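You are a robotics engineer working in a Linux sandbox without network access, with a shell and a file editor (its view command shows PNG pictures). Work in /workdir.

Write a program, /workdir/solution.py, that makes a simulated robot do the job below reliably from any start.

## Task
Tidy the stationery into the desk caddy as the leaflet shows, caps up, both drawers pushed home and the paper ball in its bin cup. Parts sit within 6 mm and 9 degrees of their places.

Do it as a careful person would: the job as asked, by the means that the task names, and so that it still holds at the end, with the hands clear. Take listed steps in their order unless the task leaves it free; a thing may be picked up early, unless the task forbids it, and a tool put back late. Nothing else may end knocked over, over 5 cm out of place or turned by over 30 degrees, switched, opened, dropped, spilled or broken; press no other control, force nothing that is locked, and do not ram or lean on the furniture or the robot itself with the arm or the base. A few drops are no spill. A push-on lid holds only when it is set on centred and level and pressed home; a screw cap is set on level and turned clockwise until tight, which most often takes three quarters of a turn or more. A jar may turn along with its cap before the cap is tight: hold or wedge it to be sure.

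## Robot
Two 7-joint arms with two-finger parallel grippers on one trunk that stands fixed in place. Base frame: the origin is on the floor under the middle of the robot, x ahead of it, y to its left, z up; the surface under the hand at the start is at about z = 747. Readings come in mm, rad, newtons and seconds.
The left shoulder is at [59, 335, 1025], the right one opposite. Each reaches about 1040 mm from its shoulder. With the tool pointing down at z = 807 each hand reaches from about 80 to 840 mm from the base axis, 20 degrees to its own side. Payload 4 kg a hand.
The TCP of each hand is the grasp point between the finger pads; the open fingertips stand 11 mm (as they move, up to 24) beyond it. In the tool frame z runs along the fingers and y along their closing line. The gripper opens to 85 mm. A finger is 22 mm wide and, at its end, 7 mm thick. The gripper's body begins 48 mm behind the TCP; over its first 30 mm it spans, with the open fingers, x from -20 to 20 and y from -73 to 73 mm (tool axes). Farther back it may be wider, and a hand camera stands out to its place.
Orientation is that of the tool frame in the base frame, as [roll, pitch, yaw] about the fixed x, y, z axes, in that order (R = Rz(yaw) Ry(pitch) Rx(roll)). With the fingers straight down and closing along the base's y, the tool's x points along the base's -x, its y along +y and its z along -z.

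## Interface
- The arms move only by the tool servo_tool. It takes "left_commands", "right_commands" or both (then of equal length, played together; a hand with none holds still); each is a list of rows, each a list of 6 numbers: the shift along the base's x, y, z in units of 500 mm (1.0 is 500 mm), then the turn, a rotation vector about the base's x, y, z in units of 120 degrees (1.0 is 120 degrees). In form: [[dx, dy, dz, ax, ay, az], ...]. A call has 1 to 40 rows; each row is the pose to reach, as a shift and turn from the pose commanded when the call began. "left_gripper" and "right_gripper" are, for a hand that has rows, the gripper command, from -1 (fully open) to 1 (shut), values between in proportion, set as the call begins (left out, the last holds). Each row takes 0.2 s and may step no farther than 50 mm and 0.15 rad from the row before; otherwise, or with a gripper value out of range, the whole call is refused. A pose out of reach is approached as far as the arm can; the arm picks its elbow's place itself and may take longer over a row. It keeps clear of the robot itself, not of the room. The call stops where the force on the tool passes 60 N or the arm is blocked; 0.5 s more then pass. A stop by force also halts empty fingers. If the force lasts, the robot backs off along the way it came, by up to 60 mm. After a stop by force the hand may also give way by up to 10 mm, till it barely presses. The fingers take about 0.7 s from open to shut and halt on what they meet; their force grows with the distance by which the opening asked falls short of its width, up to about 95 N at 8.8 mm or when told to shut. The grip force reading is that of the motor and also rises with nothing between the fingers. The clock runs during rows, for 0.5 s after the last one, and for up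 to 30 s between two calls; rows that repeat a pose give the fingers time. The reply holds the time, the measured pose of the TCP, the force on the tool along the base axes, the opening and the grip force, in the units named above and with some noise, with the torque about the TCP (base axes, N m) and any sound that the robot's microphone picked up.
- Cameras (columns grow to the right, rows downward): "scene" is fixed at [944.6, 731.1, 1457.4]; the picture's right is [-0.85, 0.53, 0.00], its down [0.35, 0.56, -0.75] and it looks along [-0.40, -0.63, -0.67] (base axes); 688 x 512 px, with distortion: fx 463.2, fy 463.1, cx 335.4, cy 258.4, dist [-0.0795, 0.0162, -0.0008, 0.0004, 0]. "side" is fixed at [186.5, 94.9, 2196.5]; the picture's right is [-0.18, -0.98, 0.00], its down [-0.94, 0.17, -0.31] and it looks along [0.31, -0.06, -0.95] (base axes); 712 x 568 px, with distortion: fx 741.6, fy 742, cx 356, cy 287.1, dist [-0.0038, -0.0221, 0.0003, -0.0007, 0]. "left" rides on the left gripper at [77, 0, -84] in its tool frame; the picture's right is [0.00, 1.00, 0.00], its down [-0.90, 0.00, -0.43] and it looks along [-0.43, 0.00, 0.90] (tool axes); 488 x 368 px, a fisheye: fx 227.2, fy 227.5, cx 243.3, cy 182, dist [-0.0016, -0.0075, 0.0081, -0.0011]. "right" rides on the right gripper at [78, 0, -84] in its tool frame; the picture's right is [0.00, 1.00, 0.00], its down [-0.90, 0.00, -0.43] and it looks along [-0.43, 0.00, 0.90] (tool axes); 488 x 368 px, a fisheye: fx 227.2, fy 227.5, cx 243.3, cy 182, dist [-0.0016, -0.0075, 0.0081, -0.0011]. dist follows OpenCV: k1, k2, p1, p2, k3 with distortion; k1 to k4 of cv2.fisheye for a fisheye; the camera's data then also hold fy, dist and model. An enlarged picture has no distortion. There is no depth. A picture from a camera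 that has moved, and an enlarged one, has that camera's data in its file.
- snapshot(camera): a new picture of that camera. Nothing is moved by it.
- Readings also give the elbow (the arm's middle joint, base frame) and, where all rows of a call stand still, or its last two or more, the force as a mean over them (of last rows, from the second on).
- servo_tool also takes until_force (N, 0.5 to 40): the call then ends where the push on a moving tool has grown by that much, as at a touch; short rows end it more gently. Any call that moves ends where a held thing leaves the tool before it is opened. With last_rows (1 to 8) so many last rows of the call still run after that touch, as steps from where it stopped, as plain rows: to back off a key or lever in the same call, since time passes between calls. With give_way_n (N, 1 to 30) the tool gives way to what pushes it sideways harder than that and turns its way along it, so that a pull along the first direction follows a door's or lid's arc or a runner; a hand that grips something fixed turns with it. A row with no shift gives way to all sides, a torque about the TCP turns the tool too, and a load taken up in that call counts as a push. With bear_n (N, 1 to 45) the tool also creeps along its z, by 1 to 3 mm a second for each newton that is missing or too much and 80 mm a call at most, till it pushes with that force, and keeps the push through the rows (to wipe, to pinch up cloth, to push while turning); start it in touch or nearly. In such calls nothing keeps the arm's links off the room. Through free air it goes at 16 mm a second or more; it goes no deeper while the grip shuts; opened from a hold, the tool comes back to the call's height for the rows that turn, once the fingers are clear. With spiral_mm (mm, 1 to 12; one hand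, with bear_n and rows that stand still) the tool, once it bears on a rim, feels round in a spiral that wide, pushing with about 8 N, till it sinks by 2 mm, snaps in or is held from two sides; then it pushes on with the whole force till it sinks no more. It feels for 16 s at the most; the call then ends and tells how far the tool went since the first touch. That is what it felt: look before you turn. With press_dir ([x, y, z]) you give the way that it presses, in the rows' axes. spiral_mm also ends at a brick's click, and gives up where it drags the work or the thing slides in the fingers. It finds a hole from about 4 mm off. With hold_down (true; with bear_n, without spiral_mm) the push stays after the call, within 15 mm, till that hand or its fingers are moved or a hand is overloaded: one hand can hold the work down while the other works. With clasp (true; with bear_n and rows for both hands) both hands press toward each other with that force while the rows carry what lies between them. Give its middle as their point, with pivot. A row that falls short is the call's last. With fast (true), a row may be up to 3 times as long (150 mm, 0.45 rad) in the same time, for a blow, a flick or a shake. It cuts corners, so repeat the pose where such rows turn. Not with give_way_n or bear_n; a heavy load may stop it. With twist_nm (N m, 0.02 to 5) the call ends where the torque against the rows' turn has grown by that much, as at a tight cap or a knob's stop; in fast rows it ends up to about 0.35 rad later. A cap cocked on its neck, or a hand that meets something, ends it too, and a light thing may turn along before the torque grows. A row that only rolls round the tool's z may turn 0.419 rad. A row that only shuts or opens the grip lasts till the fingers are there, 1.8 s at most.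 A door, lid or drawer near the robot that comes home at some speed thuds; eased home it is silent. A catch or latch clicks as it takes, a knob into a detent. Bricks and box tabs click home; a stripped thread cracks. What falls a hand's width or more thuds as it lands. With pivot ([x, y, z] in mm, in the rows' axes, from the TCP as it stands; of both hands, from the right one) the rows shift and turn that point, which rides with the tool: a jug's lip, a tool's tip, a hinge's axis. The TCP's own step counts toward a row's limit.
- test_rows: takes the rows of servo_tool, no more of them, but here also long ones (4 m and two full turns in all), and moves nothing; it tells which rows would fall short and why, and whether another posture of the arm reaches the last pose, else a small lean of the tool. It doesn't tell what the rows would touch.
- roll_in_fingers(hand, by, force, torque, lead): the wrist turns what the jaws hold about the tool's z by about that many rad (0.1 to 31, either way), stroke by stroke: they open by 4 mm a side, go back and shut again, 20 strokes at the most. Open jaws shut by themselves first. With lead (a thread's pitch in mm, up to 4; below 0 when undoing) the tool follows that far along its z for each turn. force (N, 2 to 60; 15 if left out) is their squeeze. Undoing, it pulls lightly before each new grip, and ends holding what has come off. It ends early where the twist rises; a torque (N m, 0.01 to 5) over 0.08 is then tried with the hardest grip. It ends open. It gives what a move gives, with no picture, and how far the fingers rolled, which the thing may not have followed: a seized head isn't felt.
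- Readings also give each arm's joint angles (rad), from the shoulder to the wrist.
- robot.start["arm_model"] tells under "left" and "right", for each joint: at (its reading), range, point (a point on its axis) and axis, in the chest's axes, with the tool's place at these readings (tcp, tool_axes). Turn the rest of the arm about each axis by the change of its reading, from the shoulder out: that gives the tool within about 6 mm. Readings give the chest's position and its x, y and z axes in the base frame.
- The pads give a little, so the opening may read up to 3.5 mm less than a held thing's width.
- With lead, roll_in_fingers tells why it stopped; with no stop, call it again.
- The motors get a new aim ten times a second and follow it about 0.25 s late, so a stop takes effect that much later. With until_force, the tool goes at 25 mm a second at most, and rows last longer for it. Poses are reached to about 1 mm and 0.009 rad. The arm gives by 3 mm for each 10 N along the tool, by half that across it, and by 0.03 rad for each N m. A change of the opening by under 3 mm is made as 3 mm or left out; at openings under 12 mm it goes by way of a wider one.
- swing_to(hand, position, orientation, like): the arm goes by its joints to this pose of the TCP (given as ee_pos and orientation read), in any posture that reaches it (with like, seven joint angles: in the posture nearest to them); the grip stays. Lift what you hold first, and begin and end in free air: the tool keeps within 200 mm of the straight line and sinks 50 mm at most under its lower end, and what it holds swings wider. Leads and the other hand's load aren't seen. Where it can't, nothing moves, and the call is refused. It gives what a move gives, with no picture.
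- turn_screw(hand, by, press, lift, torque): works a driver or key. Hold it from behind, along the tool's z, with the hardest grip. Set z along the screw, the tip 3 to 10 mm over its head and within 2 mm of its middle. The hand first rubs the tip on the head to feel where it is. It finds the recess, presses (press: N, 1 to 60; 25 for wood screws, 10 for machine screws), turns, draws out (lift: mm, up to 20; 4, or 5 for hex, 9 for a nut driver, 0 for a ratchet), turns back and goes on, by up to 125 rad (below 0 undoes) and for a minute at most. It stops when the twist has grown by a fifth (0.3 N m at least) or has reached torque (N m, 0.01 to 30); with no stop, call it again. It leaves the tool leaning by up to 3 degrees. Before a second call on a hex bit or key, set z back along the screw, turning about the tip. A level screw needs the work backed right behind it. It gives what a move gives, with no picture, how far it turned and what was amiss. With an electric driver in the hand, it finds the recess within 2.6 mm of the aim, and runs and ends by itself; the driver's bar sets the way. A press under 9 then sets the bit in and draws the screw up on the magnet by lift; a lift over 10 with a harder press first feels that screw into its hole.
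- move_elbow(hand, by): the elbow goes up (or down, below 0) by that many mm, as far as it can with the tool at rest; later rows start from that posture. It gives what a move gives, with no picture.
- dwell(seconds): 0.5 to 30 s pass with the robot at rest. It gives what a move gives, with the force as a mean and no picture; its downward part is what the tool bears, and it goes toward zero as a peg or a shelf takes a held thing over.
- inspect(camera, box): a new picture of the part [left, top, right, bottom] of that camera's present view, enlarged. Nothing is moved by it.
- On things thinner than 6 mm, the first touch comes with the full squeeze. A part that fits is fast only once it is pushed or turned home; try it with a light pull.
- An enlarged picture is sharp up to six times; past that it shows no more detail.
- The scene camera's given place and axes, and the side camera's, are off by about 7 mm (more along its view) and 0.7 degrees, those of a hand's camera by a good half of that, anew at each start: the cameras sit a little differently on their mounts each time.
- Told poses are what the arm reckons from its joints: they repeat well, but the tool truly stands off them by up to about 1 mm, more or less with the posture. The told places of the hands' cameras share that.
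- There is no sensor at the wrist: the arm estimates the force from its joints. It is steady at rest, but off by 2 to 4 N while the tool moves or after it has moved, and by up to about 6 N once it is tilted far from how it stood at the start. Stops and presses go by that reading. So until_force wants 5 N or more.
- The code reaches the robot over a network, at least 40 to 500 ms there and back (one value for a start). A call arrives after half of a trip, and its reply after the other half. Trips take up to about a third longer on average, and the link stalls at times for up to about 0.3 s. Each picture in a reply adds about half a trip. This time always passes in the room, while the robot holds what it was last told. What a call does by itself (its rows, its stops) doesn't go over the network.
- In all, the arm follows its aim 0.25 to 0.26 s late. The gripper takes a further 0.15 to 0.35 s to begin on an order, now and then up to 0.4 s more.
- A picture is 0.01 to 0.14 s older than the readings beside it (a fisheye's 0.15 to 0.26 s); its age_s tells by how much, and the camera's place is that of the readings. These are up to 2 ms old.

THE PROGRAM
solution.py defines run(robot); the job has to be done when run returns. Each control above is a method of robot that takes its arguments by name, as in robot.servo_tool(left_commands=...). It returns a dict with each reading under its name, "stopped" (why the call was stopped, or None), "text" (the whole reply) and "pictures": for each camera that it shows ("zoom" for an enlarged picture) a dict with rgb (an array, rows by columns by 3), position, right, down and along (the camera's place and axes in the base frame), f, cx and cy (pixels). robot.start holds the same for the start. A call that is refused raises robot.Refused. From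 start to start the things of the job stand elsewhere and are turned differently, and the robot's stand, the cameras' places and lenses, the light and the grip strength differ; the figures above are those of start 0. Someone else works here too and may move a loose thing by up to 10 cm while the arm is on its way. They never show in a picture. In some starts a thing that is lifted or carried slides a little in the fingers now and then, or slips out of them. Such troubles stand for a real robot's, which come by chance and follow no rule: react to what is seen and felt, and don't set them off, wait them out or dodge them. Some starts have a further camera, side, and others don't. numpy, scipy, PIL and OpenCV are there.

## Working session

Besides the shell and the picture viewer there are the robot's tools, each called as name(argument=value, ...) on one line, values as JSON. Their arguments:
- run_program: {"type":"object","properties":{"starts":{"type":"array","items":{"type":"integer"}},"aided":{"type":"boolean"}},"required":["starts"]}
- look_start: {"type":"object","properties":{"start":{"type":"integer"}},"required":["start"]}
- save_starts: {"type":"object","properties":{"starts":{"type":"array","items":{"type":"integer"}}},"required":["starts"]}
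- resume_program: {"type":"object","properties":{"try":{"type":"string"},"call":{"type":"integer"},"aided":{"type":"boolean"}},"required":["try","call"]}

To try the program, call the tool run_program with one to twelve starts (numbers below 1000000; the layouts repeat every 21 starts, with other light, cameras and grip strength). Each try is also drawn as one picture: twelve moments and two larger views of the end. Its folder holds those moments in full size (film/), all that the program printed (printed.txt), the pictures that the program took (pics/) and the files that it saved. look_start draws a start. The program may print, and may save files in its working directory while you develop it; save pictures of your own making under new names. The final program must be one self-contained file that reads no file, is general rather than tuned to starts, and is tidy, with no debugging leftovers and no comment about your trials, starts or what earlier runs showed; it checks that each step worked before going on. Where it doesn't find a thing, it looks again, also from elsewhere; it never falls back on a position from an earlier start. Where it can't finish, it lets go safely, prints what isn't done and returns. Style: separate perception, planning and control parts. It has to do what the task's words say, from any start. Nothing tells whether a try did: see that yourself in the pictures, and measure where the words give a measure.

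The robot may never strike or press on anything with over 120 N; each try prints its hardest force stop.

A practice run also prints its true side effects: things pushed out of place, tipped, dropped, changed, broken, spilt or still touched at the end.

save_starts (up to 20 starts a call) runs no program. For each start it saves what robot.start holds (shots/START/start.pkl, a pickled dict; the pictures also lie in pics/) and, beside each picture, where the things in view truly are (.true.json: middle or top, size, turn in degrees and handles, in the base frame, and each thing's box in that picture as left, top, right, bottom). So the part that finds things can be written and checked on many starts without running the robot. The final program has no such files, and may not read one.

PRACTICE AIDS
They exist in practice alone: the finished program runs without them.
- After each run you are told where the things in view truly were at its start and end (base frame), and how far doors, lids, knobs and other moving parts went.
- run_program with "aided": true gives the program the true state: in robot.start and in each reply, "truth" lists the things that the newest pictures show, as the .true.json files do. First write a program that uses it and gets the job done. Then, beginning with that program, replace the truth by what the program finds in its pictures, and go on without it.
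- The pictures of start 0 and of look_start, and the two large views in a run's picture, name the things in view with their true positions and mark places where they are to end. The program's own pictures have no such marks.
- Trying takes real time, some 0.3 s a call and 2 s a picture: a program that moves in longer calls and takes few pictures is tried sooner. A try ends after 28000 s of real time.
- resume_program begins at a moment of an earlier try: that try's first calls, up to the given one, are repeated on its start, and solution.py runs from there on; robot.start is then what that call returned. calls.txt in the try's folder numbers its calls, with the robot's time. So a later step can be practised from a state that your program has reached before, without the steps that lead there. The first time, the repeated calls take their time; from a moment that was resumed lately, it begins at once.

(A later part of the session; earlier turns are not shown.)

```bash
cd /workdir && cat src/22_kit.py
```

```text
CADDY_TOP, TRAY, FLOOR, FRONT = 51.4, 43.9, 6.0, -69.3
CUP, PEG = (132.4, 19.3), (-27.8, -21.0)
POCKETS = {"punch": ((-86.25, 28.05), (-26.9, 66.3)), "memo block": ((-23.87, 28.05), (52.72, 66.3)),
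           "stapler": ((-86.25, -7.45), (-61.44, 25.0))}
HOLES = {"correction fluid": ((-73.85, -43.0), 12.23), "paste stick": ((71.0, 47.1), 13.38),
         "orange marker": ((73.9, 0.0), 9.0), "green marker": ((73.9, -44.0), 9.0)}
BAYS = {"grey drawer": -29.73, "black drawer": 29.73}


def walls(low, high, thickness):
    """The corners, in plan, of four walls just inside a rectangle."""
    (x0, y0), (x1, y1) = low, high
    return ((low, (x0 + thickness, y1)), ((x1 - thickness, y0), high),
            (low, (x1, y0 + thickness)), ((x0, y1 - thickness), high))


def caddy_shape():
    """x runs toward the bin cup; the drawers open toward -y."""
    shape, half = Shape(), np.array([89.3, -FRONT])
    shape.solid(np.r_[-half, 0], np.r_[half, TRAY])
    for low, high in ((-half, (-58, half[1])), ((58, FRONT), half),
                      ((-58, 25), (58, half[1])), ((-58, FRONT), (58, -66))):
        shape.solid(np.r_[low, TRAY], np.r_[high, CADDY_TOP])
    for out, along in ((EX, EY), (-EX, EY), (EY, EX), (-EY, EX)):
        side, run = out * np.r_[half, 0], along * np.r_[half - 4, 0]
        shape.line(side - run, side + run, -EZ, out)
        top = side - 1.2 * out + (CADDY_TOP - 1.2) * EZ
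        shape.line(top - run, top + run, EZ, out, 1.2)
    for a, b in itertools.product((-1, 1), repeat=2):
        corner = (half - 4) * (a, b)
        shape.line(np.r_[corner, 4], np.r_[corner, 49], a * EX, b * EY, 4.0)
    for low, high in [*POCKETS.values(), ((-58, -66), (58, 25))]:
        shape.rim(np.r_[low, CADDY_TOP], np.r_[high, CADDY_TOP], EZ)
    shape.rim((-58, -66, TRAY), (58, 25, TRAY), EZ, 1)
    shape.field((-55, -62, TRAY), (55, 20, TRAY), EZ, "dark")
    for x in (-74, 74):
        shape.field((x - 10, -62, CADDY_TOP), (x + 10, 62, CADDY_TOP), EZ, "dark")
    for centre, radius in HOLES.values():
        shape.ring(np.r_[centre, CADDY_TOP], radius, 1, -1)
    for x in BAYS.values():
        shape.rim((x - 28.23, FRONT, 5.3), (x + 28.23, FRONT, 40.75), -EY)
    shape.ring(np.r_[PEG, 56.25], 8.53, 1, 0)
    shape.ring(np.r_[PEG, 53.4], 11.43, 1, 1)
    shape.post(PEG, 10.0, TRAY, 56.25)
    shape.rim((12.5, -48.8, 48.5), (47.0, 6.8, 48.5), EZ)
    for low, high in walls((10.5, -50.8), (49.0, 8.8), 2.0):
        shape.solid(np.r_[low, TRAY], np.r_[high, 48.5])
    shape.ring(np.r_[CUP, 94.3], 41.4, 1, 1, 2.0)
    shape.ring(np.r_[CUP, 1.0], 40.0, -1, 1)
    for spin in turn(EZ, np.radians(np.arange(0, 360, 30))):
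        shape.solids += Solids(frame(spin, np.r_[CUP, 48] + 40.3 * spin[:, 0]), (1.7, 11.3, 48.2), [False])
    return shape


def caddy_hollows():
    """The pockets, holes and bays, which the caddy's solids leave filled."""
    hollows = [block(np.r_[low, FLOOR], np.r_[high, 100]) for low, high in POCKETS.values()]
    hollows += [block((x - radius, y - radius, FLOOR), (x + radius, y + radius, 100), True)
                for (x, y), radius in HOLES.values()]
    hollows += [block((x - 28.23, FRONT - 30, 5.3), (x + 28.23, 25, 40.75)) for x in BAYS.values()]
    return sum(hollows, Solids())


def drawer_shape(colour):
    """The knob points to -y."""
    shape, low, high = Shape(), (-27.15, -35.7), (27.15, 53.7)
    shape.box((*low, 0), (*high, 33.9), fillet=0.3)
    shape.solids, shape.centre = block((*low, 0), (*high, 2)), np.array([0, 9.0, 17])
    for near, far in walls(low, high, 2.3):
        shape.solid((*near, 0), (*far, 33.9))
    shape.rim((-24.9, -33.35, 33.9), (24.9, 51.3, 33.9), EZ)
    shape.box((-4.65, -53.1, 8.2), (4.65, -35.7, 28.4), colour, 1.1)
    shape.telltale = block((-9, -60, 0), (9, -38, 34))
    for x, face in ((27.15, EX), (-27.15, -EX)):
        shape.field((x, -34, 3), (x, 52, 31), face, colour)
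    for y, face in ((-35.7, -EY), (53.7, EY)):
        shape.field((-25, y, 3), (25, y, 31), face, colour)
    for z, face in ((0, -EZ), (2, EZ)):
        shape.field((-24, -32, z), (24, 50, z), face, colour)
    return shape


def punch_shape():
    """The sole is at z = 0, the lever's rod toward +y."""
    shape = Shape()
    shape.box((-49.4, -27.8, 0), (49.4, 27.8, 5), "blue", 1.5)
    shape.solid((-47, -24, 4), (47, 24, 9))
    shape.box((-50, -22.2, 9), (-45.9, 25.9, 30), None, 1.3)
    shape.box((45.9, -22.2, 9), (50, 25.9, 30), None, 1.3)
    shape.box((-49.3, -27.1, 28.5), (49.3, 21.2, 35), None, 2.0)
    shape.edges = shape.edges[(np.abs(shape.edges[:, 0]) > 31) | (shape.edges[:, 1] < 15) | (shape.edges[:, 2] < 20)]
    shape.field((-47, -25, 35), (47, -6, 35), EZ, "blue")
    shape.line((-31.3, -4.4, 34.6), (31.3, -4.4, 34.6), EZ, EY)
    for side in (-1, 1):
        shape.field((side * 50, -20, 11), (side * 50, 23, 28), side * EX, "blue")
        shape.line((side * 31.3, -4.4, 34.6), (side * 31.3, 19, 34.6), EZ, -side * EX)
        shape.line((-side * 30, 19, 24.9), (side * 30, 19, 24.9), 0 * EX, 0 * EX, 1.6)
    for face in (EY, EZ):
        shape.field((-24, 19, 24.9) + face, (24, 19, 24.9) + face, face, "steel")
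    shape.solids.halves[-1, 1], shape.solids.poses[-1, 1, 3] = 11.35, -15.75
    shape.solid((-49.3, -4.4, 28.5), (-31.3, 21.2, 35))
    shape.solid((31.3, -4.4, 28.5), (49.3, 21.2, 35))
    shape.solid((-32, 18.3, 24.2), (32, 19.7, 25.6))
    shape.bulk = block(*shape.solids.bounds())
    return shape


def stapler_shape():
    """The sole is at z = 0, the hinge toward +x."""
    shape = Shape()
    shape.box((-46.7, -10.35, 0), (46.7, 10.35, 5.8), "red", 1.8)
    shape.box((-46.8, -10.35, 18.3), (46.8, 10.35, 28.4), "red", 3.0)
    shape.box((23.3, -10.3, 4.5), (46.9, 10.3, 21), None, 1.1)
    shape.box((-43, -5.3, 10.8), (24, 5.3, 21), None, 0.2)
    shape.rim((-43, -6.5, 6.4), (19, 6.5, 6.4), EZ, 1)
    shape.field((46.9, -6, 9), (46.9, 6, 19), EX, "red hinge")
    shape.field((-43, -6, 11), (-43, 6, 18), -EX, "steel")
    for side in (-1, 1):
        for x in (25, 30):
            shape.field((x, side * 10.3, 9), (x + 5, side * 10.3, 19), side * EY, "red hinge")
        for x in (-42, -33):
            shape.field((x, side * 5.3, 11), (x + 9, side * 5.3, 17), side * EY, "steel")
    shape.bulk = block(*shape.solids.bounds())
    return shape


def block_shape(half_x, half_y, height, colour):
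    shape = Shape()
    shape.box((-half_x, -half_y, 0), (half_x, half_y, height), colour, 0.2)
    return shape


def staples_shape():
    """Only its top is printed."""
    shape = block_shape(16.3, 26.8, 19.1, "teal")
    shape.field((-14, -12, 19.1), (14, 12, 19.1), EZ, "printed teal")
    shape.field((-11, -15, 0), (11, 15, 0), -EZ, "blank teal")
    return shape


def tape_shape():
    shape = Shape()
    shape.cylinder(23.95, 0, 15.3, "beige", 0.3)
    for face, z in ((-1, 0), (1, 15.3)):
        shape.ring((0, 0, z), 12.16, face, -1)
        shape.disc((0, 0, z), 19, face, "beige")
    return shape


def paste_shape():
    """Its label, which only the collar tells apart from the cap, lies nearer to the foot."""
    shape = Shape()
    shape.cylinder(12.35, 0, 94, None, 1.3)
    shape.sleeve((0, 0), 12.35, 0, 14, "pink")
    shape.sleeve((0, 0), 12.35, 65, 73, "pink collar")
    shape.sleeve((0, 0), 12.35, 73, 94, "pink")
    shape.disc((0, 0, 94), 7, 1, "pink")
    shape.disc((0, 0, 0), 7, -1, "pink")
    return shape


def fluid_shape():
    shape = Shape(2.0)
    shape.cylinder(11.5, 0, 41, None, 1.5)
    shape.cylinder(6.9, 46, 71.2, "pale", 0.7)
    shape.post((0, 0), 8, 41, 46)
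    shape.sleeve((0, 0), 11.5, 37, 41, "pale")
    shape.disc((0, 0, 71.2), 4, 1, "pale")
    return shape


def marker_shape(colour):
    """The cap is the upper part."""
    shape = Shape()
    shape.cylinder(7.95, 0, 82, None, 1.5, ends=(-1,))
    shape.cylinder(8.4, 83, 126.7, None, 2.5, ends=(1,))
    shape.sleeve((0, 0), 7.95, 2, 36, colour)
    shape.sleeve((0, 0), 8.4, 88, 124, colour)
    shape.sleeve((0, 0), 7.95, 81.8, 83.1, "band")
    for z in (80.5, 84.4):
        shape.ring((0, 0, z), 7.95, 0, 1)
    return shape


def ball_shape():
    shape = Shape(slack=2.2)
    shape.sphere(np.array([0, 0, 16.0]), 16.5, "paper")
    return shape


ROUND = 24
ANY_SIDE = (EZ, -EZ, EX, -EX, EY, -EY)
ON_END = np.array([-EZ, -EX, EY]).T

# Squeezes to try in turn: how far under a part's width the jaws are sent (mm), and the force that then will do (N).
GENTLY = ((0.5, 2.0), (0.8, 1.5), (1.1, 1.3), (1.5, 1.3), (2.2, 1.3), (3, 1.1))
FIRMLY = ((2, 7), (5, 7), (9, 2))
HARD = ((3, 7), (6, 7), (9, 2))
DEEPLY = ((6, 5), (9, 5), (12, 2))


@dataclass(eq=False)
class Kind:
    """What is known of a part, and where the leaflet puts it."""
    name: str
    shape: Shape
    seat: np.ndarray = None      # its pose in the caddy
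    depth: float = 0.0           # how far it goes into the caddy
    pinches: tuple = ()          # closing axes, each with the box of the part that the pads may bear on
    ups: tuple = (EZ,)           # its axes that can point up while it rests, the usual one first
    steady: int = 1              # so many of those are fit to set it down on
    turns: int = 1               # so many turns about its z look alike
    squeezes: tuple = FIRMLY
    way: np.ndarray = field(default_factory=lambda: EZ)    # out of its seat
    outs: tuple = (0,)           # how far short of its seat it may be let go
    leeway: float = 4.0          # how far from its seat it may lie in the end
    crumpled: bool = False       # its outline is too vague to measure it between the fingers
    reversible: bool = False     # it is the same upside down

    @property
    def slides(self):
        return self.way[2] == 0

    @property
    def twins(self):
        return frame(turn(EZ, np.arange(self.turns) * 2 * np.pi / self.turns))


def leaflet_steps():
    """The parts in the order of the leaflet's steps."""
    whole = ((-200,) * 3, (200,) * 3)
    flat = ((EX, whole), (EY, whole), (EZ, whole))
    across = flat[:1]

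    def in_pocket(name, shape, rotation=np.eye(3)):
        low, high = shape.solids.placed(frame(rotation)).bounds()
        seat = frame(rotation, np.r_[np.mean(POCKETS[name], 0) - (low + high)[:2] / 2, FLOOR - low[2]])
        return name, shape, seat, CADDY_TOP - FLOOR

    def in_hole(name, shape):
        return name, shape, frame(None, np.r_[HOLES[name][0], FLOOR]), CADDY_TOP - FLOOR

    def drawer(name, colour):
        front = ((-30, -60, 0), (30, -32.5, 40))
        return Kind(name, drawer_shape(colour), frame(None, (BAYS[name], -29.2, 6.0)), 93.8,
                    ((EX, whole), (EY, front), (EZ, whole)), (EZ, -EY, EX, -EX, -EZ), 4,
                    way=-EY, outs=(6, 40), leeway=1.6)

    def marker(colour):
        return Kind(*in_hole(colour + " marker", marker_shape(colour)), across, (EY, EZ), 1, ROUND)

    return [
        [drawer("grey drawer", "grey"), drawer("black drawer", "dark")],
        [Kind("staple box", staples_shape(), frame(None, (29.75, -21.0, TRAY)), 4.6, flat, ANY_SIDE, 6, 2, GENTLY),
         Kind("tape", tape_shape(), frame(None, np.r_[PEG, TRAY]), 12.4, across, (EZ, EY), 1, ROUND, reversible=True)],
        [Kind(*in_pocket("punch", punch_shape(), ON_END), flat[1:], ANY_SIDE, 4, 1, HARD),
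         Kind(*in_pocket("memo block", block_shape(36.3, 17.2, 72.8, "yellow")), flat, ANY_SIDE, 6, 2, reversible=True),
         Kind(*in_hole("paste stick", paste_shape()), across, (EZ, EY), 2, ROUND)],
        [Kind(*in_hole("correction fluid", fluid_shape()), across, (EZ, EY), 2, ROUND),
         Kind(*in_pocket("stapler", stapler_shape(), ON_END), flat[1:], (EZ, EY, -EY, -EX, -EZ), 4)],
        [Kind("paper ball", ball_shape(), frame(None, np.r_[CUP, 4.0]), 92.3,
              ((EX, ((-20, -4, 12), (20, 4, 20))),), (EZ,), 1, ROUND, DEEPLY,
              outs=(40, 55, 70), leeway=30.0, crumpled=True, reversible=True),
         marker("orange"), marker("green")]]


class Unknown:
    """A pose and a size that fits to the pictures may change."""

    def __init__(self, pose=None, scale=1.0):
        self.pose = np.eye(4) if pose is None else np.array(pose)
        self.scale = scale


class Thing(Unknown):
    """The caddy or one of the parts, as the robot believes it to be."""

    def __init__(self, kind, pose=None, scale=1.0):
        super().__init__(pose, scale)
        self.kind, self.shape = kind, kind.shape
        self.known = pose is not None
        self.oriented = False    # it is settled which way round it lies
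        self.strayed = False     # it has left its pose, and is likely somewhere near
        self.stowed = None       # its pose in the caddy's frame, once it is in its place

    @property
    def seated(self):
        return self.stowed is not None

    def lose(self):
        self.known, self.oriented, self.strayed, self.stowed = False, False, True, None

    def solids(self, grow=0.0):
        return self.shape.solids.placed(self.pose, self.scale, grow)

    def screen(self, grow):
        return self.shape.screen.placed(self.pose, self.scale, grow)

    @property
    def middle(self):
        return apply(self.pose, [self.shape.centre * self.scale])[0]

    @property
    def radius(self):
        low, high = self.shape.solids.bounds()
        return np.linalg.norm(high - low) / 2 * self.scale

    def resting(self, up, yaws):
        """Its poses with that axis up and its middle over the origin of a level top, at each of the yaws."""
        tipped = frame(aligning(up, EZ))
        bottom = self.shape.solids.placed(tipped, self.scale).bounds()[0][2]
        middle = apply(tipped, [self.shape.centre * self.scale])[0]
        return frame(turn(EZ, yaws)) @ shifted(tipped, -np.r_[middle[:2], bottom])

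    def skin(self, pose):
        return carried(pose, as_balls(self.shape.skin * self.scale, 1.0))

    def outside(self, margin=0.0):
        """Points on the box round it that a camera should see."""
        low, high = np.array(self.shape.solids.bounds()) * self.scale + [[-margin], [margin]]
        points = apply(self.pose, grid(*np.linspace(low, high, 3).T))
        points[:, 2] = np.maximum(points[:, 2], self.bottom + 3)
        return points

    @property
    def lengthwise(self):
        """That of its axes along which it reaches farthest over the desk."""
        reaches = np.linalg.norm(self.pose[:2, :3], axis=0) * np.ptp(self.shape.solids.bounds(), axis=0)
        return self.pose[:3, reaches.argmax()]

    @property
    def bottom(self):
        return self.solids().bounds()[0][2]

    @property
    def upward(self):
        """The direction of what would point up if it rested on the nearest of its sides."""
        up = self.pose[2, :3]
        lying = self.kind.turns == ROUND and abs(up[2]) < 0.7
        return self.pose[:3, :3] @ unit(up * ((1, 1, 0) if lying else np.abs(up) == np.abs(up).max()))

    @property
    def askew(self):
        return self.upward[2] < 0.998

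    def turned(self, rotation):
        """Its pose after a turn on the spot."""
        return frame(rotation, self.middle) @ shifted(self.pose, -self.middle)

    def half_turns(self, axes=None):
        """Its other poses after a half turn about each of its own axes, or of the given ones."""
        poses = [self.turned(turn(axis, np.pi)) for axis in (self.pose[:3, :3].T if axes is None else axes)]
        return [pose for pose in poses if likeness_gap(self, pose, self.pose)[1] > 90]

    def nearby(self):
        """Its pose, and those that are easily taken for it: shifted lengthwise, or after a half turn on the spot."""
        if self.kind.reversible:
            return [self.pose] if self.pose[2, 2] > -0.5 else self.half_turns()[:1]
        turned = self.half_turns(None if self.strayed or self.askew else [EZ])
        shifts = (0, -6, 6, -13, 13) if turned else (0,)
        return [shifted(pose, shift * self.lengthwise) for pose in (self.pose, *turned) for shift in shifts]


class Desk:
    """All that the robot believes about the desk."""

    def __init__(self):
        self.level = 750.0
        self.caddy = Thing(Kind("caddy", caddy_shape()))
        self.parts = [Thing(kind) for step in leaflet_steps() for kind in step]
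        self.leaflet = Solids()
        self.unseen = block((640, -1500, 0), (2000, 1500, self.level + 300)) + block(
            (200, -1500, 0), (2000, 1500, self.level + 120))
        self.ground = np.zeros((0, 2))     # points that are known to lie over the desk's top

    def solids(self, *without, grow=0.0):
        things = [thing for thing in [self.caddy, *self.parts] if thing.known and thing not in without]
        return sum((thing.solids(grow) for thing in things), self.leaflet)

    def obstacles(self, *without):
        """What the hands keep clear of: the things, the places where strayed ones may be, and the unseen room."""
        solids = self.solids(*without) + self.unseen
        for thing in [self.caddy, *self.parts]:
            if thing.strayed and not thing.known:
                middle, reach = thing.middle[:2], 100 + thing.radius
                solids += block(np.r_[middle - reach, 0], np.r_[middle + reach, self.level + 100], True)
        return solids

    def room(self, thing, points):
        """How far points are from the desk's top and from all things but that one, the caddy's hollows being open."""
        caddy, balls = self.caddy, as_balls(points[:, :3])
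        parts = self.loose() if thing is caddy else [part for part in self.parts if part.known and part is not thing]
        gaps = [points[:, 2] - self.level, sum((part.solids() for part in parts), Solids()).clearance(balls)]
        if thing is not caddy:
            hollows = caddy_hollows().placed(caddy.pose, caddy.scale)
            gaps.append(np.maximum(caddy.solids().clearance(balls), -hollows.clearance(balls)))
        return np.min(gaps, 0)

    def bears(self, thing, pose):
        """Whether the desk or another thing would bear a thing at a pose, without its being sunk into them."""
        skin = thing.skin(pose)
        gaps = self.room(thing, skin)
        return gaps.min() < 8 and np.mean(gaps < -4) < 0.15 and skin[:, 2].min() > self.level - 6

    def loose(self):
        return [part for part in self.parts if part.known and not part.seated]

    def seat(self, part, out=0.0):
        """Where the part belongs, or so far out of there."""
        kind, scale = part.kind, self.caddy.scale
        return self.caddy.pose @ frame(kind.seat[:3, :3], kind.seat[:3, 3] * scale + out * kind.way)

    def way(self, part):
        return self.caddy.pose[:3, :3] @ part.kind.way

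    def offset(self, part):
        """How far a part is short of its seat and beside the way there (mm), and turned from it (degrees)."""
        seat, way = self.seat(part), self.way(part)
        shift = part.middle - apply(seat, [part.shape.centre * part.scale])[0]
        return shift @ way, np.linalg.norm(np.cross(shift, way)), likeness_gap(part, part.pose, seat)[1]

    def entries(self, thing):
        """The poses on the way into its seat at which a thing may have stuck, if it was lost on that way."""
        if thing.strayed and thing is not self.caddy:
            short, beside, _ = self.offset(thing)
            if short < thing.kind.depth + 25 and beside < 15:
                return [self.seat(thing, out) for out in np.arange(0, thing.kind.depth, 7)]
        return []

    def at_home(self, part):
        out, beside, angle = self.offset(part)
        return -4 < out < part.kind.leeway and beside < max(part.kind.leeway, 4) and angle < 7 and part.known

    def in_bay(self, part):
        out, beside, angle = self.offset(part)
        return part.kind.slides and -4 < out < 60 and beside < 4 and angle < 7

    def settle(self, part):
        """Counts a part as put away, or no longer, by where it lies; gives whether it is."""
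        part.stowed = inverse(self.caddy.pose) @ part.pose if self.at_home(part) else None
        return part.seated

    def follow_caddy(self):
        for part in self.parts:
            if part.seated:
                part.pose = self.caddy.pose @ part.stowed

    def mouth(self, part):
        """Points on the caddy round the opening that a part goes into."""
        middle = apply(self.seat(part), [part.shape.centre * part.scale])[0]
        x, y, _ = apply(inverse(self.caddy.pose), [middle])[0] / self.caddy.scale
        if part.kind.slides:
            points = grid(x + np.array([-45, 0, 45]), [FRONT - 1], (3, 25, CADDY_TOP + 1))
        else:
            points = grid(x + np.array([-45, 0, 45]), y + np.array([-45, 0, 45]), [CADDY_TOP + 1])
        return apply(self.caddy.pose, points * self.caddy.scale)

    def footprint(self, pose):
        """The room that the caddy takes at a pose, with what the drawers need before it until they are in."""
        ahead = 20 if all(part.seated for part in self.parts if part.kind.slides) else 135
        solids = block((-90, FRONT, -10), (90, -FRONT, 100)) + block((-62, FRONT - ahead, -10), (62, FRONT, 100))
        solids += block(np.r_[np.subtract(CUP, 42), -10], np.r_[np.add(CUP, 42), 100], True)
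        return solids.placed(pose, self.caddy.scale)

    def fence(self, things, headroom=0.0):
        """Keeps the arms to the part of the desk round the leaflet and those things, and so far above it.

        A wall stands past the desk's left end, and low screens at its far side and its right end.
        """
        middles, board = np.array([thing.middle for thing in things]), self.leaflet.poses[0]
        rightward, top = board[:3, 0], self.level + 420
        left_arm = [(450, 330, self.level)]
        places = (np.r_[middles, left_arm] - board[:3, 3]) @ rightward
        ends = (block((-2000, -2000, 0), (min(places.min() - 130, -430), 2000, 3000))
                + block((max(places.max() + 200, 850), -2000, 0), (2000, 2000, top)))
        far = max(middles[:, 0].max() + 130, self.caddy.middle[0] + 290, 930)
        self.ground = middles[:, :2]
        self.unseen = (block((far, -1500, 0), (2000, 1500, top)) + block((-500, -1500, 0), (170, 1500, top - 200))
                       + ends.placed(frame(aligning(EX, rightward), board[:3, 3] * (1, 1, 0))))
        if headroom:
            self.unseen += block((0, -1500, 0), (2000, 1500, self.level + headroom))
```

View /workdir/runs/048_start185/v0284_examine.jpg

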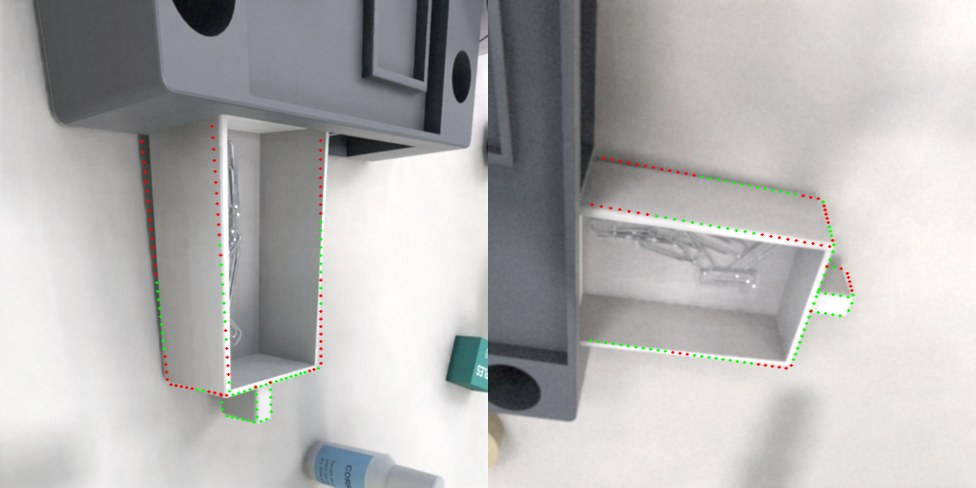

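View /workdir/runs/048_start185/v0414_drawer.jpg

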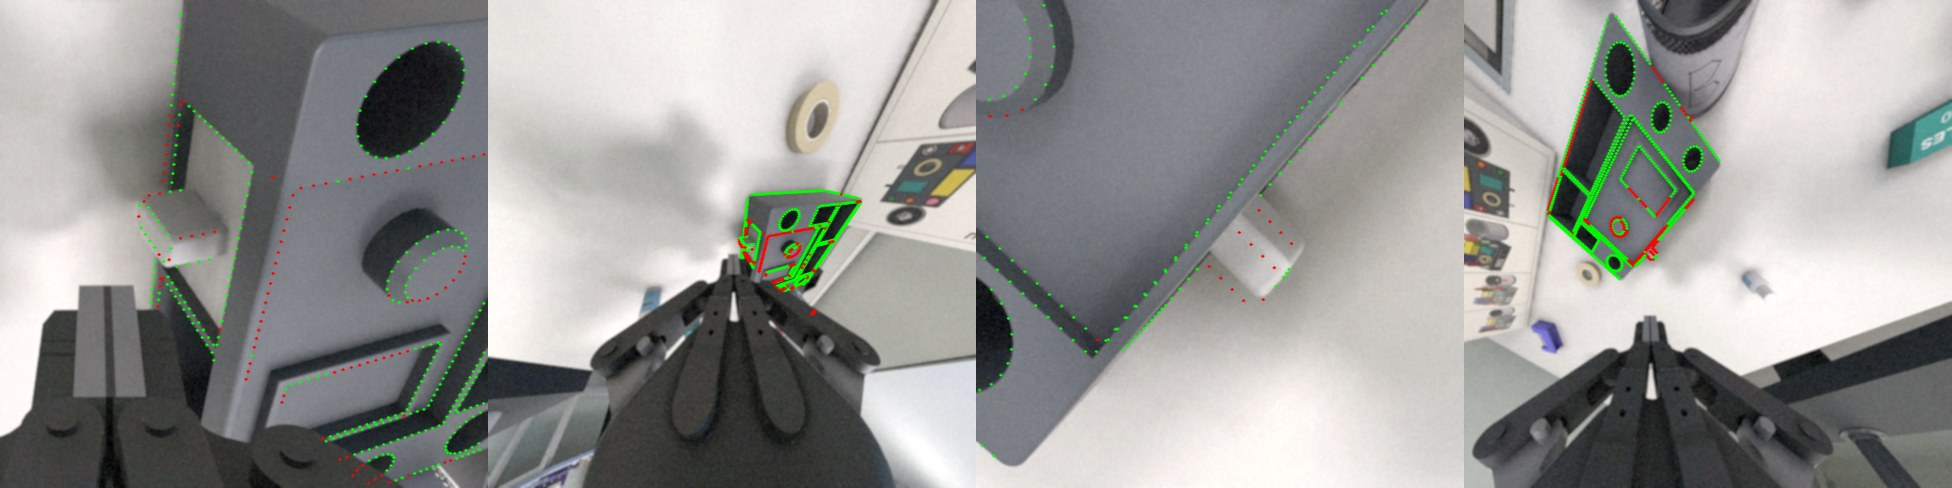

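```bash
cd /workdir && cat src/30_fit.py
```

```text
# ======================================================================================
# Perception
# ======================================================================================

@dataclass
class Colour:
    """Soft limits on how a surface looks against the desk's white."""
    hue: tuple               # degrees; None for any
    saturation: tuple
    brightness: tuple
    busyness: tuple = None   # the share of edges round a pixel
    strictness: int = 1      # the higher, the more a few patches of another colour count against it


COLOURS = {"green": Colour((112, 160), (0.33, 1), (0.15, 9)),
           "teal": Colour((162, 208), (0.35, 1), (0.15, 9)),
           "printed teal": Colour((150, 220), (0.05, 1), (0.15, 9), (0.2, 9)),
           "blank teal": Colour((150, 220), (0.2, 1), (0.15, 9), (-1, 0.2)),
           "blue": Colour((220, 255), (0.33, 1), (0.15, 9)),
           "pink": Colour((-48, 0), (0.22, 0.55), (0.3, 9)),
           "pink collar": Colour((-70, 30), (0.18, 1), (0.1, 9), strictness=3),
           "red": Colour((-22, 15), (0.42, 1), (0.15, 9)),
           "red hinge": Colour((-25, 20), (0.3, 1), (0.18, 9)),
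           "orange": Colour((10, 36), (0.5, 1), (0.3, 9)),
           "yellow": Colour((41, 70), (0.38, 1), (0.25, 9)),
           "beige": Colour((24, 62), (0.13, 0.38), (0.3, 9)),
           "dark": Colour(None, (-1, 0.33), (-1, 0.58)),
           "pale": Colour(None, (-1, 0.16), (0.55, 9)),
           "grey": Colour(None, (-1, 0.18), (0.36, 9)),
           "paper": Colour(None, (-1, 0.2), (0.45, 9)),
           "band": Colour(None, (-1, 0.36), (-1, 0.48)),
           "steel": Colour(None, (-1, 0.27), (0.1, 9))}


def within(values, limits, softness):
    return np.clip(np.minimum(values - limits[0], limits[1] - values) / softness + 0.5, 0, 1)


def told_pose(reading, side):
    return frame(Rotation.from_euler("xyz", reading[side + "_orientation"]).as_matrix(), reading[side + "_ee_pos"])


def camera_pose(picture):
    axes = np.array([picture[axis] for axis in ("right", "down", "along")]).T
    return frame(Rotation.from_matrix(axes).as_matrix(), picture["position"])


class Camera(Unknown):
    """A hand camera: its pose is the error of its mount, in the tool's axes."""

    def __init__(self, side):
        super().__init__()
        self.side = side
        self.white = np.full(3, 128, np.float32)
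        self.error = Unknown()    # of the arm that carries it, in its present posture


class View:
    """An enlarged picture of a hand camera. The mount's error and the arm's correct its told pose."""

    def __init__(self, picture, tool, camera, balls, distance):
        self.image = cv2.GaussianBlur(picture["rgb"].astype(np.float32), (0, 0), 0.7)
        self.size = np.array(self.image.shape[1::-1])
        self.focal, self.centre = picture["f"], np.array([picture["cx"], picture["cy"]])
        self.told = camera_pose(picture)
        self.tool, self.camera, self.balls = tool, camera, balls
        self.error = camera.error
        grey = self.image.mean(-1)
        self.grain = max(0.15, 1.5 * np.median(np.abs(grey[:, 2:] - grey[:, :-2])))
        self.shrink = min(1.0, 1.1 * distance / self.focal)
        self._likeness = {}

    @property
    def pose(self):
        axes = self.tool[:3, :3]
        pose = frame(axes @ self.camera.pose[:3, :3] @ axes.T @ self.told[:3, :3],
                     self.told[:3, 3] + axes @ self.camera.pose[:3, 3])
        return frame(self.error.pose[:3, :3] @ pose[:3, :3], pose[:3, 3] + self.error.pose[:3, 3])

    @property
    def eye(self):
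        return self.pose[:3, 3]

    def project(self, points):
        """Pixels and depths of points (..., 3)."""
        pose = self.pose
        local = (points - pose[:3, 3]) @ pose[:3, :3]
        depth = np.maximum(local[..., 2], 1e-3)
        return self.centre + self.focal * local[..., :2] / depth[..., None], depth

    def rays(self, pixels):
        return unit(np.c_[(pixels - self.centre) / self.focal, np.ones(len(pixels))]) @ self.pose[:3, :3].T

    def inside(self, pixels, border=3):
        u, v = pixels[..., 0], pixels[..., 1]
        return (u > border) & (v > border) & (u < self.size[0] - 1 - border) & (v < self.size[1] - 1 - border)

    def sample(self, pixels):
        """The picture's colours at pixels (n, m, 2)."""
        return cv2.remap(self.image, pixels.astype(np.float32), None, cv2.INTER_LINEAR, borderMode=cv2.BORDER_REPLICATE)

    def shows(self, points, solids):
        """Which points lie in the picture with neither the robot nor one of the solids before them."""
        seen = self.inside(self.project(points)[0])
        seen[seen] = ~balls_hide(self.balls, points[seen], self.eye)
        seen[seen] = ~solids.hides(points[seen], self.eye)
        return seen

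    @cached_property
    def small(self):
        """The picture at about a pixel to the millimetre, with the desk's white as 1."""
        small = cv2.resize(self.image, None, fx=self.shrink, fy=self.shrink, interpolation=cv2.INTER_AREA)
        small /= self.camera.white
        return small / np.clip(np.percentile(small.mean(-1), 75), 0.75, 1.4)

    @cached_property
    def slopes(self):
        """How clearly an edge runs through each small pixel, and the direction of its normal."""
        level = np.log(self.small + 0.15)
        dx, dy = cv2.Sobel(level, -1, 1, 0) / 8, cv2.Sobel(level, -1, 0, 1) / 8
        xx, yy, xy = np.mean(dx * dx, -1), np.mean(dy * dy, -1), np.mean(dx * dy, -1)
        steep = np.sqrt(xx + yy)
        steep -= cv2.blur(cv2.erode(steep, np.ones((7, 7))), (5, 5))
        return np.clip((steep - 1.5 * np.median(steep)) / 0.022, 0, 1), 0.5 * np.arctan2(2 * xy, xx - yy)

    @cached_property
    def edges(self):
        """For each of eight directions of a normal, how near an edge lies to each small pixel (0 to 255)."""
        clear, normal = self.slopes
        maps = []
        for direction in np.arange(8) * np.pi / 8:
            along = cv2.blur(clear * np.clip(np.cos(2 * (normal - direction)), 0, 1) ** 2, (3, 3))
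            spread = cv2.GaussianBlur(cv2.dilate(along, np.ones((3, 3))), (0, 0), 1.6)
            maps.append(np.clip(400 * (spread - 0.5 * cv2.blur(spread, (17, 17))), 0, 255).astype(np.uint8))
        return np.array(maps)

    def tint(self):
        """How much bluer each small pixel is than its surroundings; white paper stands out so from the desk."""
        small = cv2.blur(self.small, (3, 3)) + 0.02
        blue = np.clip(128 + 400 * np.log(small[..., 2] / small[..., :2].mean(-1)), 0, 255).astype(np.uint8)
        return (cv2.dilate(cv2.medianBlur(blue, 9), np.ones((5, 5))) - cv2.medianBlur(blue, 71).astype(float)) / 400

    def busy(self, limits):
        """How well the share of edges round each small pixel keeps within the limits."""
        return within(cv2.blur(self.slopes[0], (7, 7)), limits, 0.3)

    def likeness(self, name):
        """How like the colour of that name each small pixel is (0 to 255)."""
        if name not in self._likeness:
            hue, saturation, brightness = cv2.split(cv2.cvtColor(self.small, cv2.COLOR_RGB2HSV))
            colour = COLOURS[name]
            like = within(saturation, colour.saturation, 0.08) * within(brightness, colour.brightness, 0.14)
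            if colour.hue:
                like *= within((hue - np.mean(colour.hue) + 180) % 360 - 180 + np.mean(colour.hue), colour.hue, 10)
            if colour.busyness:
                like *= self.busy(colour.busyness)
            if name == "paper":
                like *= np.minimum(0.8 * within(self.tint(), (0.022, 0.25), 0.024) + 0.45 * self.busy((0.2, 9)), 1)
            self._likeness[name] = (255 * like).astype(np.uint8)
        return self._likeness[name]

    def read(self, maps, points, *layer):
        """The share that a small map holds where points appear, and which of them are in the picture."""
        pixels = self.project(points)[0]
        small = ((pixels + 0.5) * self.shrink).clip(0, np.array(maps.shape[:-3:-1]) - 1).astype(int)
        seen = self.inside(pixels)
        return maps[(*layer, small[..., 1], small[..., 0])] * seen / 255, seen


def balls_hide(balls, points, eye):
    """Which points have one of the balls (x, y, z, radius) between themselves and the eye."""
    balls = balls[np.linalg.norm(balls[:, :3] - eye, axis=1) > balls[:, 3] + 12]
    way, centres = points - eye, balls[:, :3] - eye
    length = np.linalg.norm(way, axis=1, keepdims=True)
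    ahead = way / length @ centres.T
    at = np.clip(ahead, 0, length)
    return (np.sum(centres ** 2, 1) - 2 * at * ahead + at ** 2 < (balls[:, 3] + 1.0) ** 2).any(1)


def outline(edges, eye):
    """Where edge points show from an eye (..., 1, 3) in their own frame, and how much each counts."""
    points, along, first, second, radius = edges[:, :3], edges[:, 3:6], edges[:, 6:9], edges[:, 9:12], edges[:, 12:]
    distance = np.linalg.norm(eye - points, axis=-1, keepdims=True)
    sight = (eye - points) / distance
    a, b = np.sum(first * sight, -1, keepdims=True), np.sum(second * sight, -1, keepdims=True)
    all_round, crease = ~first.any(-1, keepdims=True), a * b > 0
    out = np.where(crease, first + second, np.abs(b) * first + np.abs(a) * second)
    out = unit(np.where(all_round, unit(np.cross(along, sight)) + radius / distance * sight, out))
    weight = np.where(crease, np.clip(1 - radius / 1.2, 0, 1), 1.0) * (all_round | (np.maximum(a, b) > 0.12))
    return points + radius * out, weight[..., 0] * (np.abs(np.sum(along * sight, -1)) < 0.96)


class Match:
    """The picture's edges found beside a thing's edge points in one view, up to `reach` pixels off."""

    PEAKS = 3

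    def __init__(self, thing, view, others, reach):
        self.thing, self.view = thing, view
        points, weight = outline(thing.shape.edges, apply(inverse(thing.pose), [view.eye]) / thing.scale)
        world = apply(thing.pose, points * thing.scale)
        lifted = world + 0.8 * unit(view.eye - world)
        keep = weight > 0
        keep[keep] = view.shows(lifted[keep], others + thing.screen(-0.9))
        self.points, self.weight = points[keep], weight[keep]
        self.pixels, depth = view.project(world[keep])
        self.fineness = view.focal / depth
        ahead = world[keep] + thing.shape.edges[keep, 3:6] @ thing.pose[:3, :3].T
        tangent = unit(view.project(ahead)[0] - self.pixels)
        self.normal = tangent[:, ::-1] * [1, -1]
        self.offsets, self.strength = np.zeros((2, len(depth), self.PEAKS))
        if len(depth):
            self._search(tangent, int(np.ceil(reach)) + 2)

    def _search(self, tangent, reach):
        line = self.pixels[:, None] + np.arange(-reach - 1, reach + 2)[:, None] * self.normal[:, None]
        profile = sum(self.view.sample(line + side * tangent[:, None]) for side in (-3, -1, 1, 3)) / 4
        slope = np.sqrt(np.mean((profile[:, 2:] - profile[:, :-2]) ** 2, -1))
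        before, here, after = slope[:, :-2], slope[:, 1:-1], slope[:, 2:]
        ground = ndimage.minimum_filter1d(slope, 9)[:, 1:-1]
        height = np.where((here > before) & (here >= after), here - 0.5 * ground, 0)
        place = np.arange(1 - reach, reach) + 0.5 * (after - before) / np.maximum(2 * here - before - after, 1e-6)
        level = height ** 2 / (height ** 2 + (2.5 * self.view.grain + 1) ** 2)
        level *= (height / np.maximum(height.max(1, keepdims=True), 1e-6)) ** 0.3
        best = np.argsort(-level * np.exp(-0.7 * (place / reach).clip(-1, 1) ** 2), 1)[:, :self.PEAKS]
        self.strength = np.take_along_axis(level, best, 1)
        self.offsets = np.take_along_axis(place, best, 1) * (self.strength > 0)

    def pull(self, width):
        """World points, how far in pixels each should move along its normal, and with what weight."""
        world = apply(self.thing.pose, self.points * self.thing.scale)
        moved = np.sum((self.view.project(world)[0] - self.pixels) * self.normal, 1)
        miss = self.offsets - moved[:, None]
        belief = self.strength * np.exp(-0.5 * (miss / width) ** 2)
        total = belief.sum(1)
        return world, np.sum(belief * miss, 1) / (total + 1e-9), self.weight * total / (total + 0.25)

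    def effects(self, world):
        """For each unknown, how many pixels the points move along their normals as it changes."""
        view, pose = self.view, self.view.pose
        local = (world - pose[:3, 3]) @ pose[:3, :3]
        inward = -np.sum(self.normal * local[:, :2], 1) / local[:, 2]
        gradient = np.c_[self.normal, inward] @ pose[:3, :3].T * (view.focal / local[:, 2:])
        lever = world - self.thing.pose[:3, 3]
        spin, none = np.cross(world - pose[:3, 3], gradient), np.zeros(len(world))
        yield self.thing, np.c_[gradient, np.cross(lever, gradient), np.sum(lever * gradient, 1)]
        yield view.error, -np.c_[gradient, spin, none]
        yield view.camera, -np.c_[gradient @ view.tool[:3, :3], spin @ view.tool[:3, :3], none]

    def support(self, zone=None):
        """The weight of the edge points that lie on an edge of the picture, and of all of them."""
        width = np.maximum(1.0, self.thing.shape.slack * self.fineness)[:, None]
        near = self.strength * np.exp(-0.5 * (self.offsets / width) ** 2)
        weight = self.weight * (zone.clearance(as_balls(self.points)) < 0 if zone else 1)
        return np.array([np.sum(weight * near.max(1, initial=0)), weight.sum()])


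def doubt(shift=0.0, tilt=0.0, scale=0.0, axes=np.eye(3)):
    """Likely changes of an unknown: mm along and degrees about the given axes, and a share of its size."""
    matrix = np.zeros((7, 7))
    matrix[:3, :3], matrix[3:6, 3:6], matrix[6, 6] = axes * shift, axes * np.radians(tilt), scale
    return matrix[:, matrix.any(0)]


def fresh_errors(views, shift=0.4, tilt=0.04):
    """Forgets what fits have made of the arm's error in each view, and gives the doubts about it."""
    for view in views:
        view.error.pose = np.eye(4)
    return {view.error: doubt(shift, tilt) for view in views}


def matches(things, views, others, reach):
    """Each thing matched in each view that shows it, with how many pixels an edge may be off."""
    for thing in things:
        blockers = sum((other.solids(1.0) for other in things if other is not thing), others)
        for view in views:
            fineness = view.focal / max(view.project(thing.middle)[1], 60)
            width = max(0.7, fineness * max(0.5 * reach, thing.shape.slack / 2))
            match = Match(thing, view, blockers, min(2.5 * width, 60))
            if len(match.points) > 3:
                yield match, width


def fit(things, views, doubts, others, reaches=(4, 2, 1, 0.5)):
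    """Moves the unknowns in `doubts` until the things' edges lie on those in the views.

    Edges are sought within each of `reaches` (mm) in turn; `others` are the solids that may hide them.
    """
    columns, count = {}, 0
    for unknown, likely in doubts.items():
        columns[unknown] = slice(count, count + likely.shape[1])
        count += likely.shape[1]
    change = np.zeros(count)
    for reach in reaches:
        found = list(matches(things, views, others, reach))
        for _ in range(4):
            normal, target = np.eye(count), -change
            for match, width in found:
                world, miss, weight = match.pull(width)
                rows = np.zeros((len(world), count))
                for unknown, block in match.effects(world):
                    if unknown in doubts:
                        rows[:, columns[unknown]] = block @ doubts[unknown]
                weight = weight / (0.5 + width ** 2 + (0.4 * match.fineness) ** 2)
                normal += rows.T @ (rows * weight[:, None])
                target = target + rows.T @ (weight * miss)
            step = np.linalg.solve(normal, target)
            change += step
            for unknown, likely in doubts.items():
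                move = likely @ step[columns[unknown]]
                unknown.pose, unknown.scale = nudged(unknown.pose, move[:6]), unknown.scale * (1 + move[6])


def support(thing, views, others, zone=None, prior=(0, 4)):
    """The share of a thing's edges, or of those in a zone of it, that the views bear out.

    The counts of edge points found and sought begin at `prior`, so that a few points alone don't decide.
    """
    found, sought = sum((match.support(zone) for match, _ in matches([thing], views, others, 1.2)), np.array(prior))
    return found / sought


def grade(thing, views, others):
    """How well the views bear out both the edges and the colours of a thing (0 to 1)."""
    points = apply(thing.pose, thing.shape.patches[:, :3] * thing.scale)
    normals = thing.shape.patches[:, 3:] @ thing.pose[:3, :3].T
    tally = {colour: np.zeros(2) for colour in thing.shape.colours}
    for view in views:
        seen = np.sum(normals * unit(view.eye - points), 1) > 0.25
        seen[seen] = view.shows((points + 0.6 * normals)[seen], others + thing.screen(-0.3))
        for colour in tally:
            like, _ = view.read(view.likeness(colour), points[seen & (thing.shape.colours == colour)])
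            tally[colour] += like.sum(), len(like)
    like, count = np.array(list(tally.values())).T
    trust = count / (count + 2) / np.where(count < 0.3 * count.max(), 2, 1)
    shares = (like / np.maximum(count, 1)) ** [COLOURS[colour].strictness for colour in tally]
    colours = np.sum(trust * shares) / max(trust.sum(), 0.3)
    edges = support(thing, views, others)
    if thing.shape.telltale:
        edges *= 0.7 + 0.5 * support(thing, views, others, thing.shape.telltale)
    return edges * (0.3 + 0.7 * colours)


def fit_mounts(caddy, views, others):
    """Fits the caddy and the cameras' mounts to the views, from several heights; gives the poorer views' support."""
    doubts = {caddy: doubt(10, (0.3, 0.3, 2), 0.03)} | {view.camera: doubt(3, 0.45) for view in views}

    def state():
        return [(unknown.pose, unknown.scale) for unknown in doubts]

    def restore(values):
        for unknown, (pose, scale) in zip(doubts, values):
            unknown.pose, unknown.scale = pose, scale

    first, ranked = state(), []
    for lift in (0, -7, 7, -14, 14):
        restore(first)
        caddy.pose = shifted(caddy.pose, lift * EZ)
        fit([caddy], views, doubts | fresh_errors(views, 2, 0.3), others, (14, 8, 5, 3, 1.5))
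        fit([caddy], views, doubts | fresh_errors(views), others, (8, 5, 3, 1.5, 0.8, 0.5))
        ranked.append((np.mean(sorted(support(caddy, [view], others) for view in views)[:4]), state()))
    score, best = best_first(ranked)[0]
    restore(best)
    return score
```

```bash
cd /workdir && cat dev/t_flip.py; cat dev/mk_flip.py | head -70; ls flip | wc -l; ls flip | head; cat dev/t_state.py; ls runs/048_start185 | grep -av '^v0\|^v1' | head -50; ls runs/048_start185/pics | head -5;  ls runs/048_start185/pics | wc -l
```

```text
exec(open('/workdir/dev/rf.py').read())
def unpack(d):
    v=View.__new__(View); v.__dict__.update(d); v.image=d['image'].astype(np.float32); v.camera=Camera('left'); v.camera.pose,v.camera.white=d['cam']; v.error=Unknown(); v._likeness={}; return v
def case(f):
    c=pickle.load(open(f,'rb')); d=Desk(); d.level=c['level']
    for t,v in zip([d.caddy]+d.parts,c['things']): t.pose,t.scale,t.known,t.stowed,t.oriented=v
    t=[p for p in d.parts if p.kind.name==c['name']][0]; t.pose,t.scale,t.known=c['pose'],c['scale'],True
    return Scout(None,None,d),t,[unpack(v) for v in c['views']],c
def flips(t):
    P=[frame(turn(a,np.pi),t.middle)@shifted(t.pose,-t.middle) for a in t.pose[:3,:3].T]
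    return P[:1] if t.kind.turns==ROUND else P
if __name__=='__main__' and len(sys.argv)>1:
  for pat in sys.argv[1:]:
    M=[]
    for f in sorted(glob.glob(f'/workdir/flip/{pat}*')):
        S,t,V,c=case(f)
        g,t.pose=S.rank(t,[t.pose],V)[0]
        r=[S.rank(t,[p],V)[0][0] for p in flips(t)]
        M.append((g-max(r),g,r,os.path.basename(f),parts_of(t,V,S.others(t))))
    M.sort(key=lambda m:m[0]); print(pat,len(M),'margin pct',np.percentile([m[0] for m in M],[0,10,50,90]).round(2),'grade',np.percentile([m[1] for m in M],[0,10,50,90]).round(2))
    for m in M[:4]: print('   ',round(m[1],2),np.round(m[2],2),*m[3:])
"""collects views of parts on the desk and in their seats, with the right pose, to test half-turn confusion"""
exec(open('/workdir/dev/rf.py').read())
def two_views(R,call,pos,at):
    k=R.nums.index(R.num(call)); views=[]
    for n in R.nums[k-1:k+1]:
        c=[R.view(n,s,at=at) for s in SIDES]; p=np.array(R.pic(n)['position'])
        dd=[abs(np.linalg.norm(pos[s[0]]-p)-114) for s in SIDES]
        views.append(c[int(np.argmin(dd))] if min(dd)<4 else c)
    if isinstance(views[1],list): return None
    if isinstance(views[0],list): views[0]=views[0][SIDES.index(views[1].camera.side)]
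    return views
def pack(v): return dict(image=v.image.astype(np.float16),focal=v.focal,centre=v.centre,told=v.told,tool=v.tool,balls=v.balls,grain=v.grain,shrink=v.shrink,size=v.size,cam=(v.camera.pose,v.camera.white))
NAMES_=['stapler','punch','marker','paste','fluid']
out=[]
for d in RUNS:
    try:
        R=Run(d)
        if not R.nums or int(os.path.basename(d)[:3]) in (29,30,33,34) or d.endswith('025_start73'): continue
        states=[pickle.load(open(f,'rb')) for f in sorted(glob.glob(d+'/state*'))]
        order=['caddy']+[p.kind.name for p in Desk().parts]
        for call,t,views in examined(R,NAMES_):
            st=([s for s in states if s['calls']<=call] or states[:1])[-1]
            out.append(dict(run=os.path.basename(d),call=call,where='desk',name=t.kind.name,pose=t.pose,scale=R.scale,level=R.level,things=st['things'],views=[pack(v) for v in views]))
        pos={}; last=None
        for l in open(d+'/log.txt',errors='replace'):
            m=re.search(r'swing (\w) \[(.*?)\]',l) or re.search(r'line  (\w) \d+ \[.*?\] \[(.*?)\]',l)
            if m: pos[m[1]]=np.array(m[2].split(),float)
            m=re.match(r' *(\d+) +\d+ DONE (.*?) \[',l)
            if m and any(n in m[2] for n in NAMES_):
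                st=[s for s in states if s['calls']==int(m[1])]
                if not st: continue
                pose=st[0]['things'][order.index(m[2])][0]; t=Thing(KINDS[m[2]],pose,R.scale)
                views=two_views(R,int(m[1]),pos,t.middle)
                if views: out.append(dict(run=os.path.basename(d),call=int(m[1]),where='seat',name=m[2],pose=pose,scale=R.scale,level=R.level,things=st[0]['things'],views=[pack(v) for v in views]))
    except Exception as e: print(d,repr(e))
os.makedirs('/workdir/flip',exist_ok=True)
for i,c in enumerate(out): pickle.dump(c,open(f"/workdir/flip/{c['name'].split()[-1]}_{c['where']}_{c['run']}_{c['call']}.pkl",'wb'))
from collections import Counter; print(Counter((c['name'],c['where']) for c in out))
591
box_desk_017_start63_345.pkl
box_desk_017_start65_347.pkl
box_desk_017_start66_355.pkl
box_desk_017_start67_316.pkl
box_desk_017_start69_377.pkl
box_desk_017_start79_527.pkl
box_desk_024_start68_381.pkl
box_desk_024_start71_405.pkl
box_desk_025_start70_291.pkl
box_desk_025_start72_355.pkl
exec(open('/workdir/dev/lib.py').read())
def load(path):
    st=pickle.load(open(path,'rb')); d=Desk()
    for t,v in zip([d.caddy]+d.parts,st['things']): t.pose,t.scale,t.known,t.stowed,t.oriented=v
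    d.level,d.ground,d.leaflet=st['level'],st['ground'],Solids(*st['leaflet'])
    d.fence([type('T',(),dict(middle=np.r_[g,d.level])) for g in st['ground']])
    return d,{s:Arm(s,dict(st['start'],pictures=st['pictures'])) for s in SIDES}
calls.txt
film
film.png
log.txt
pics
printed.txt
solution.py
state0118.pkl
state0414.pkl
state0537.pkl
state0595.pkl
state0651.pkl
state0752.pkl
state0946.pkl
state1246.pkl
state1327.pkl
state1488.pkl
state1780.pkl
000_left.json
000_left.png
000_right.json
000_right.png
000_scene.json
1042
```

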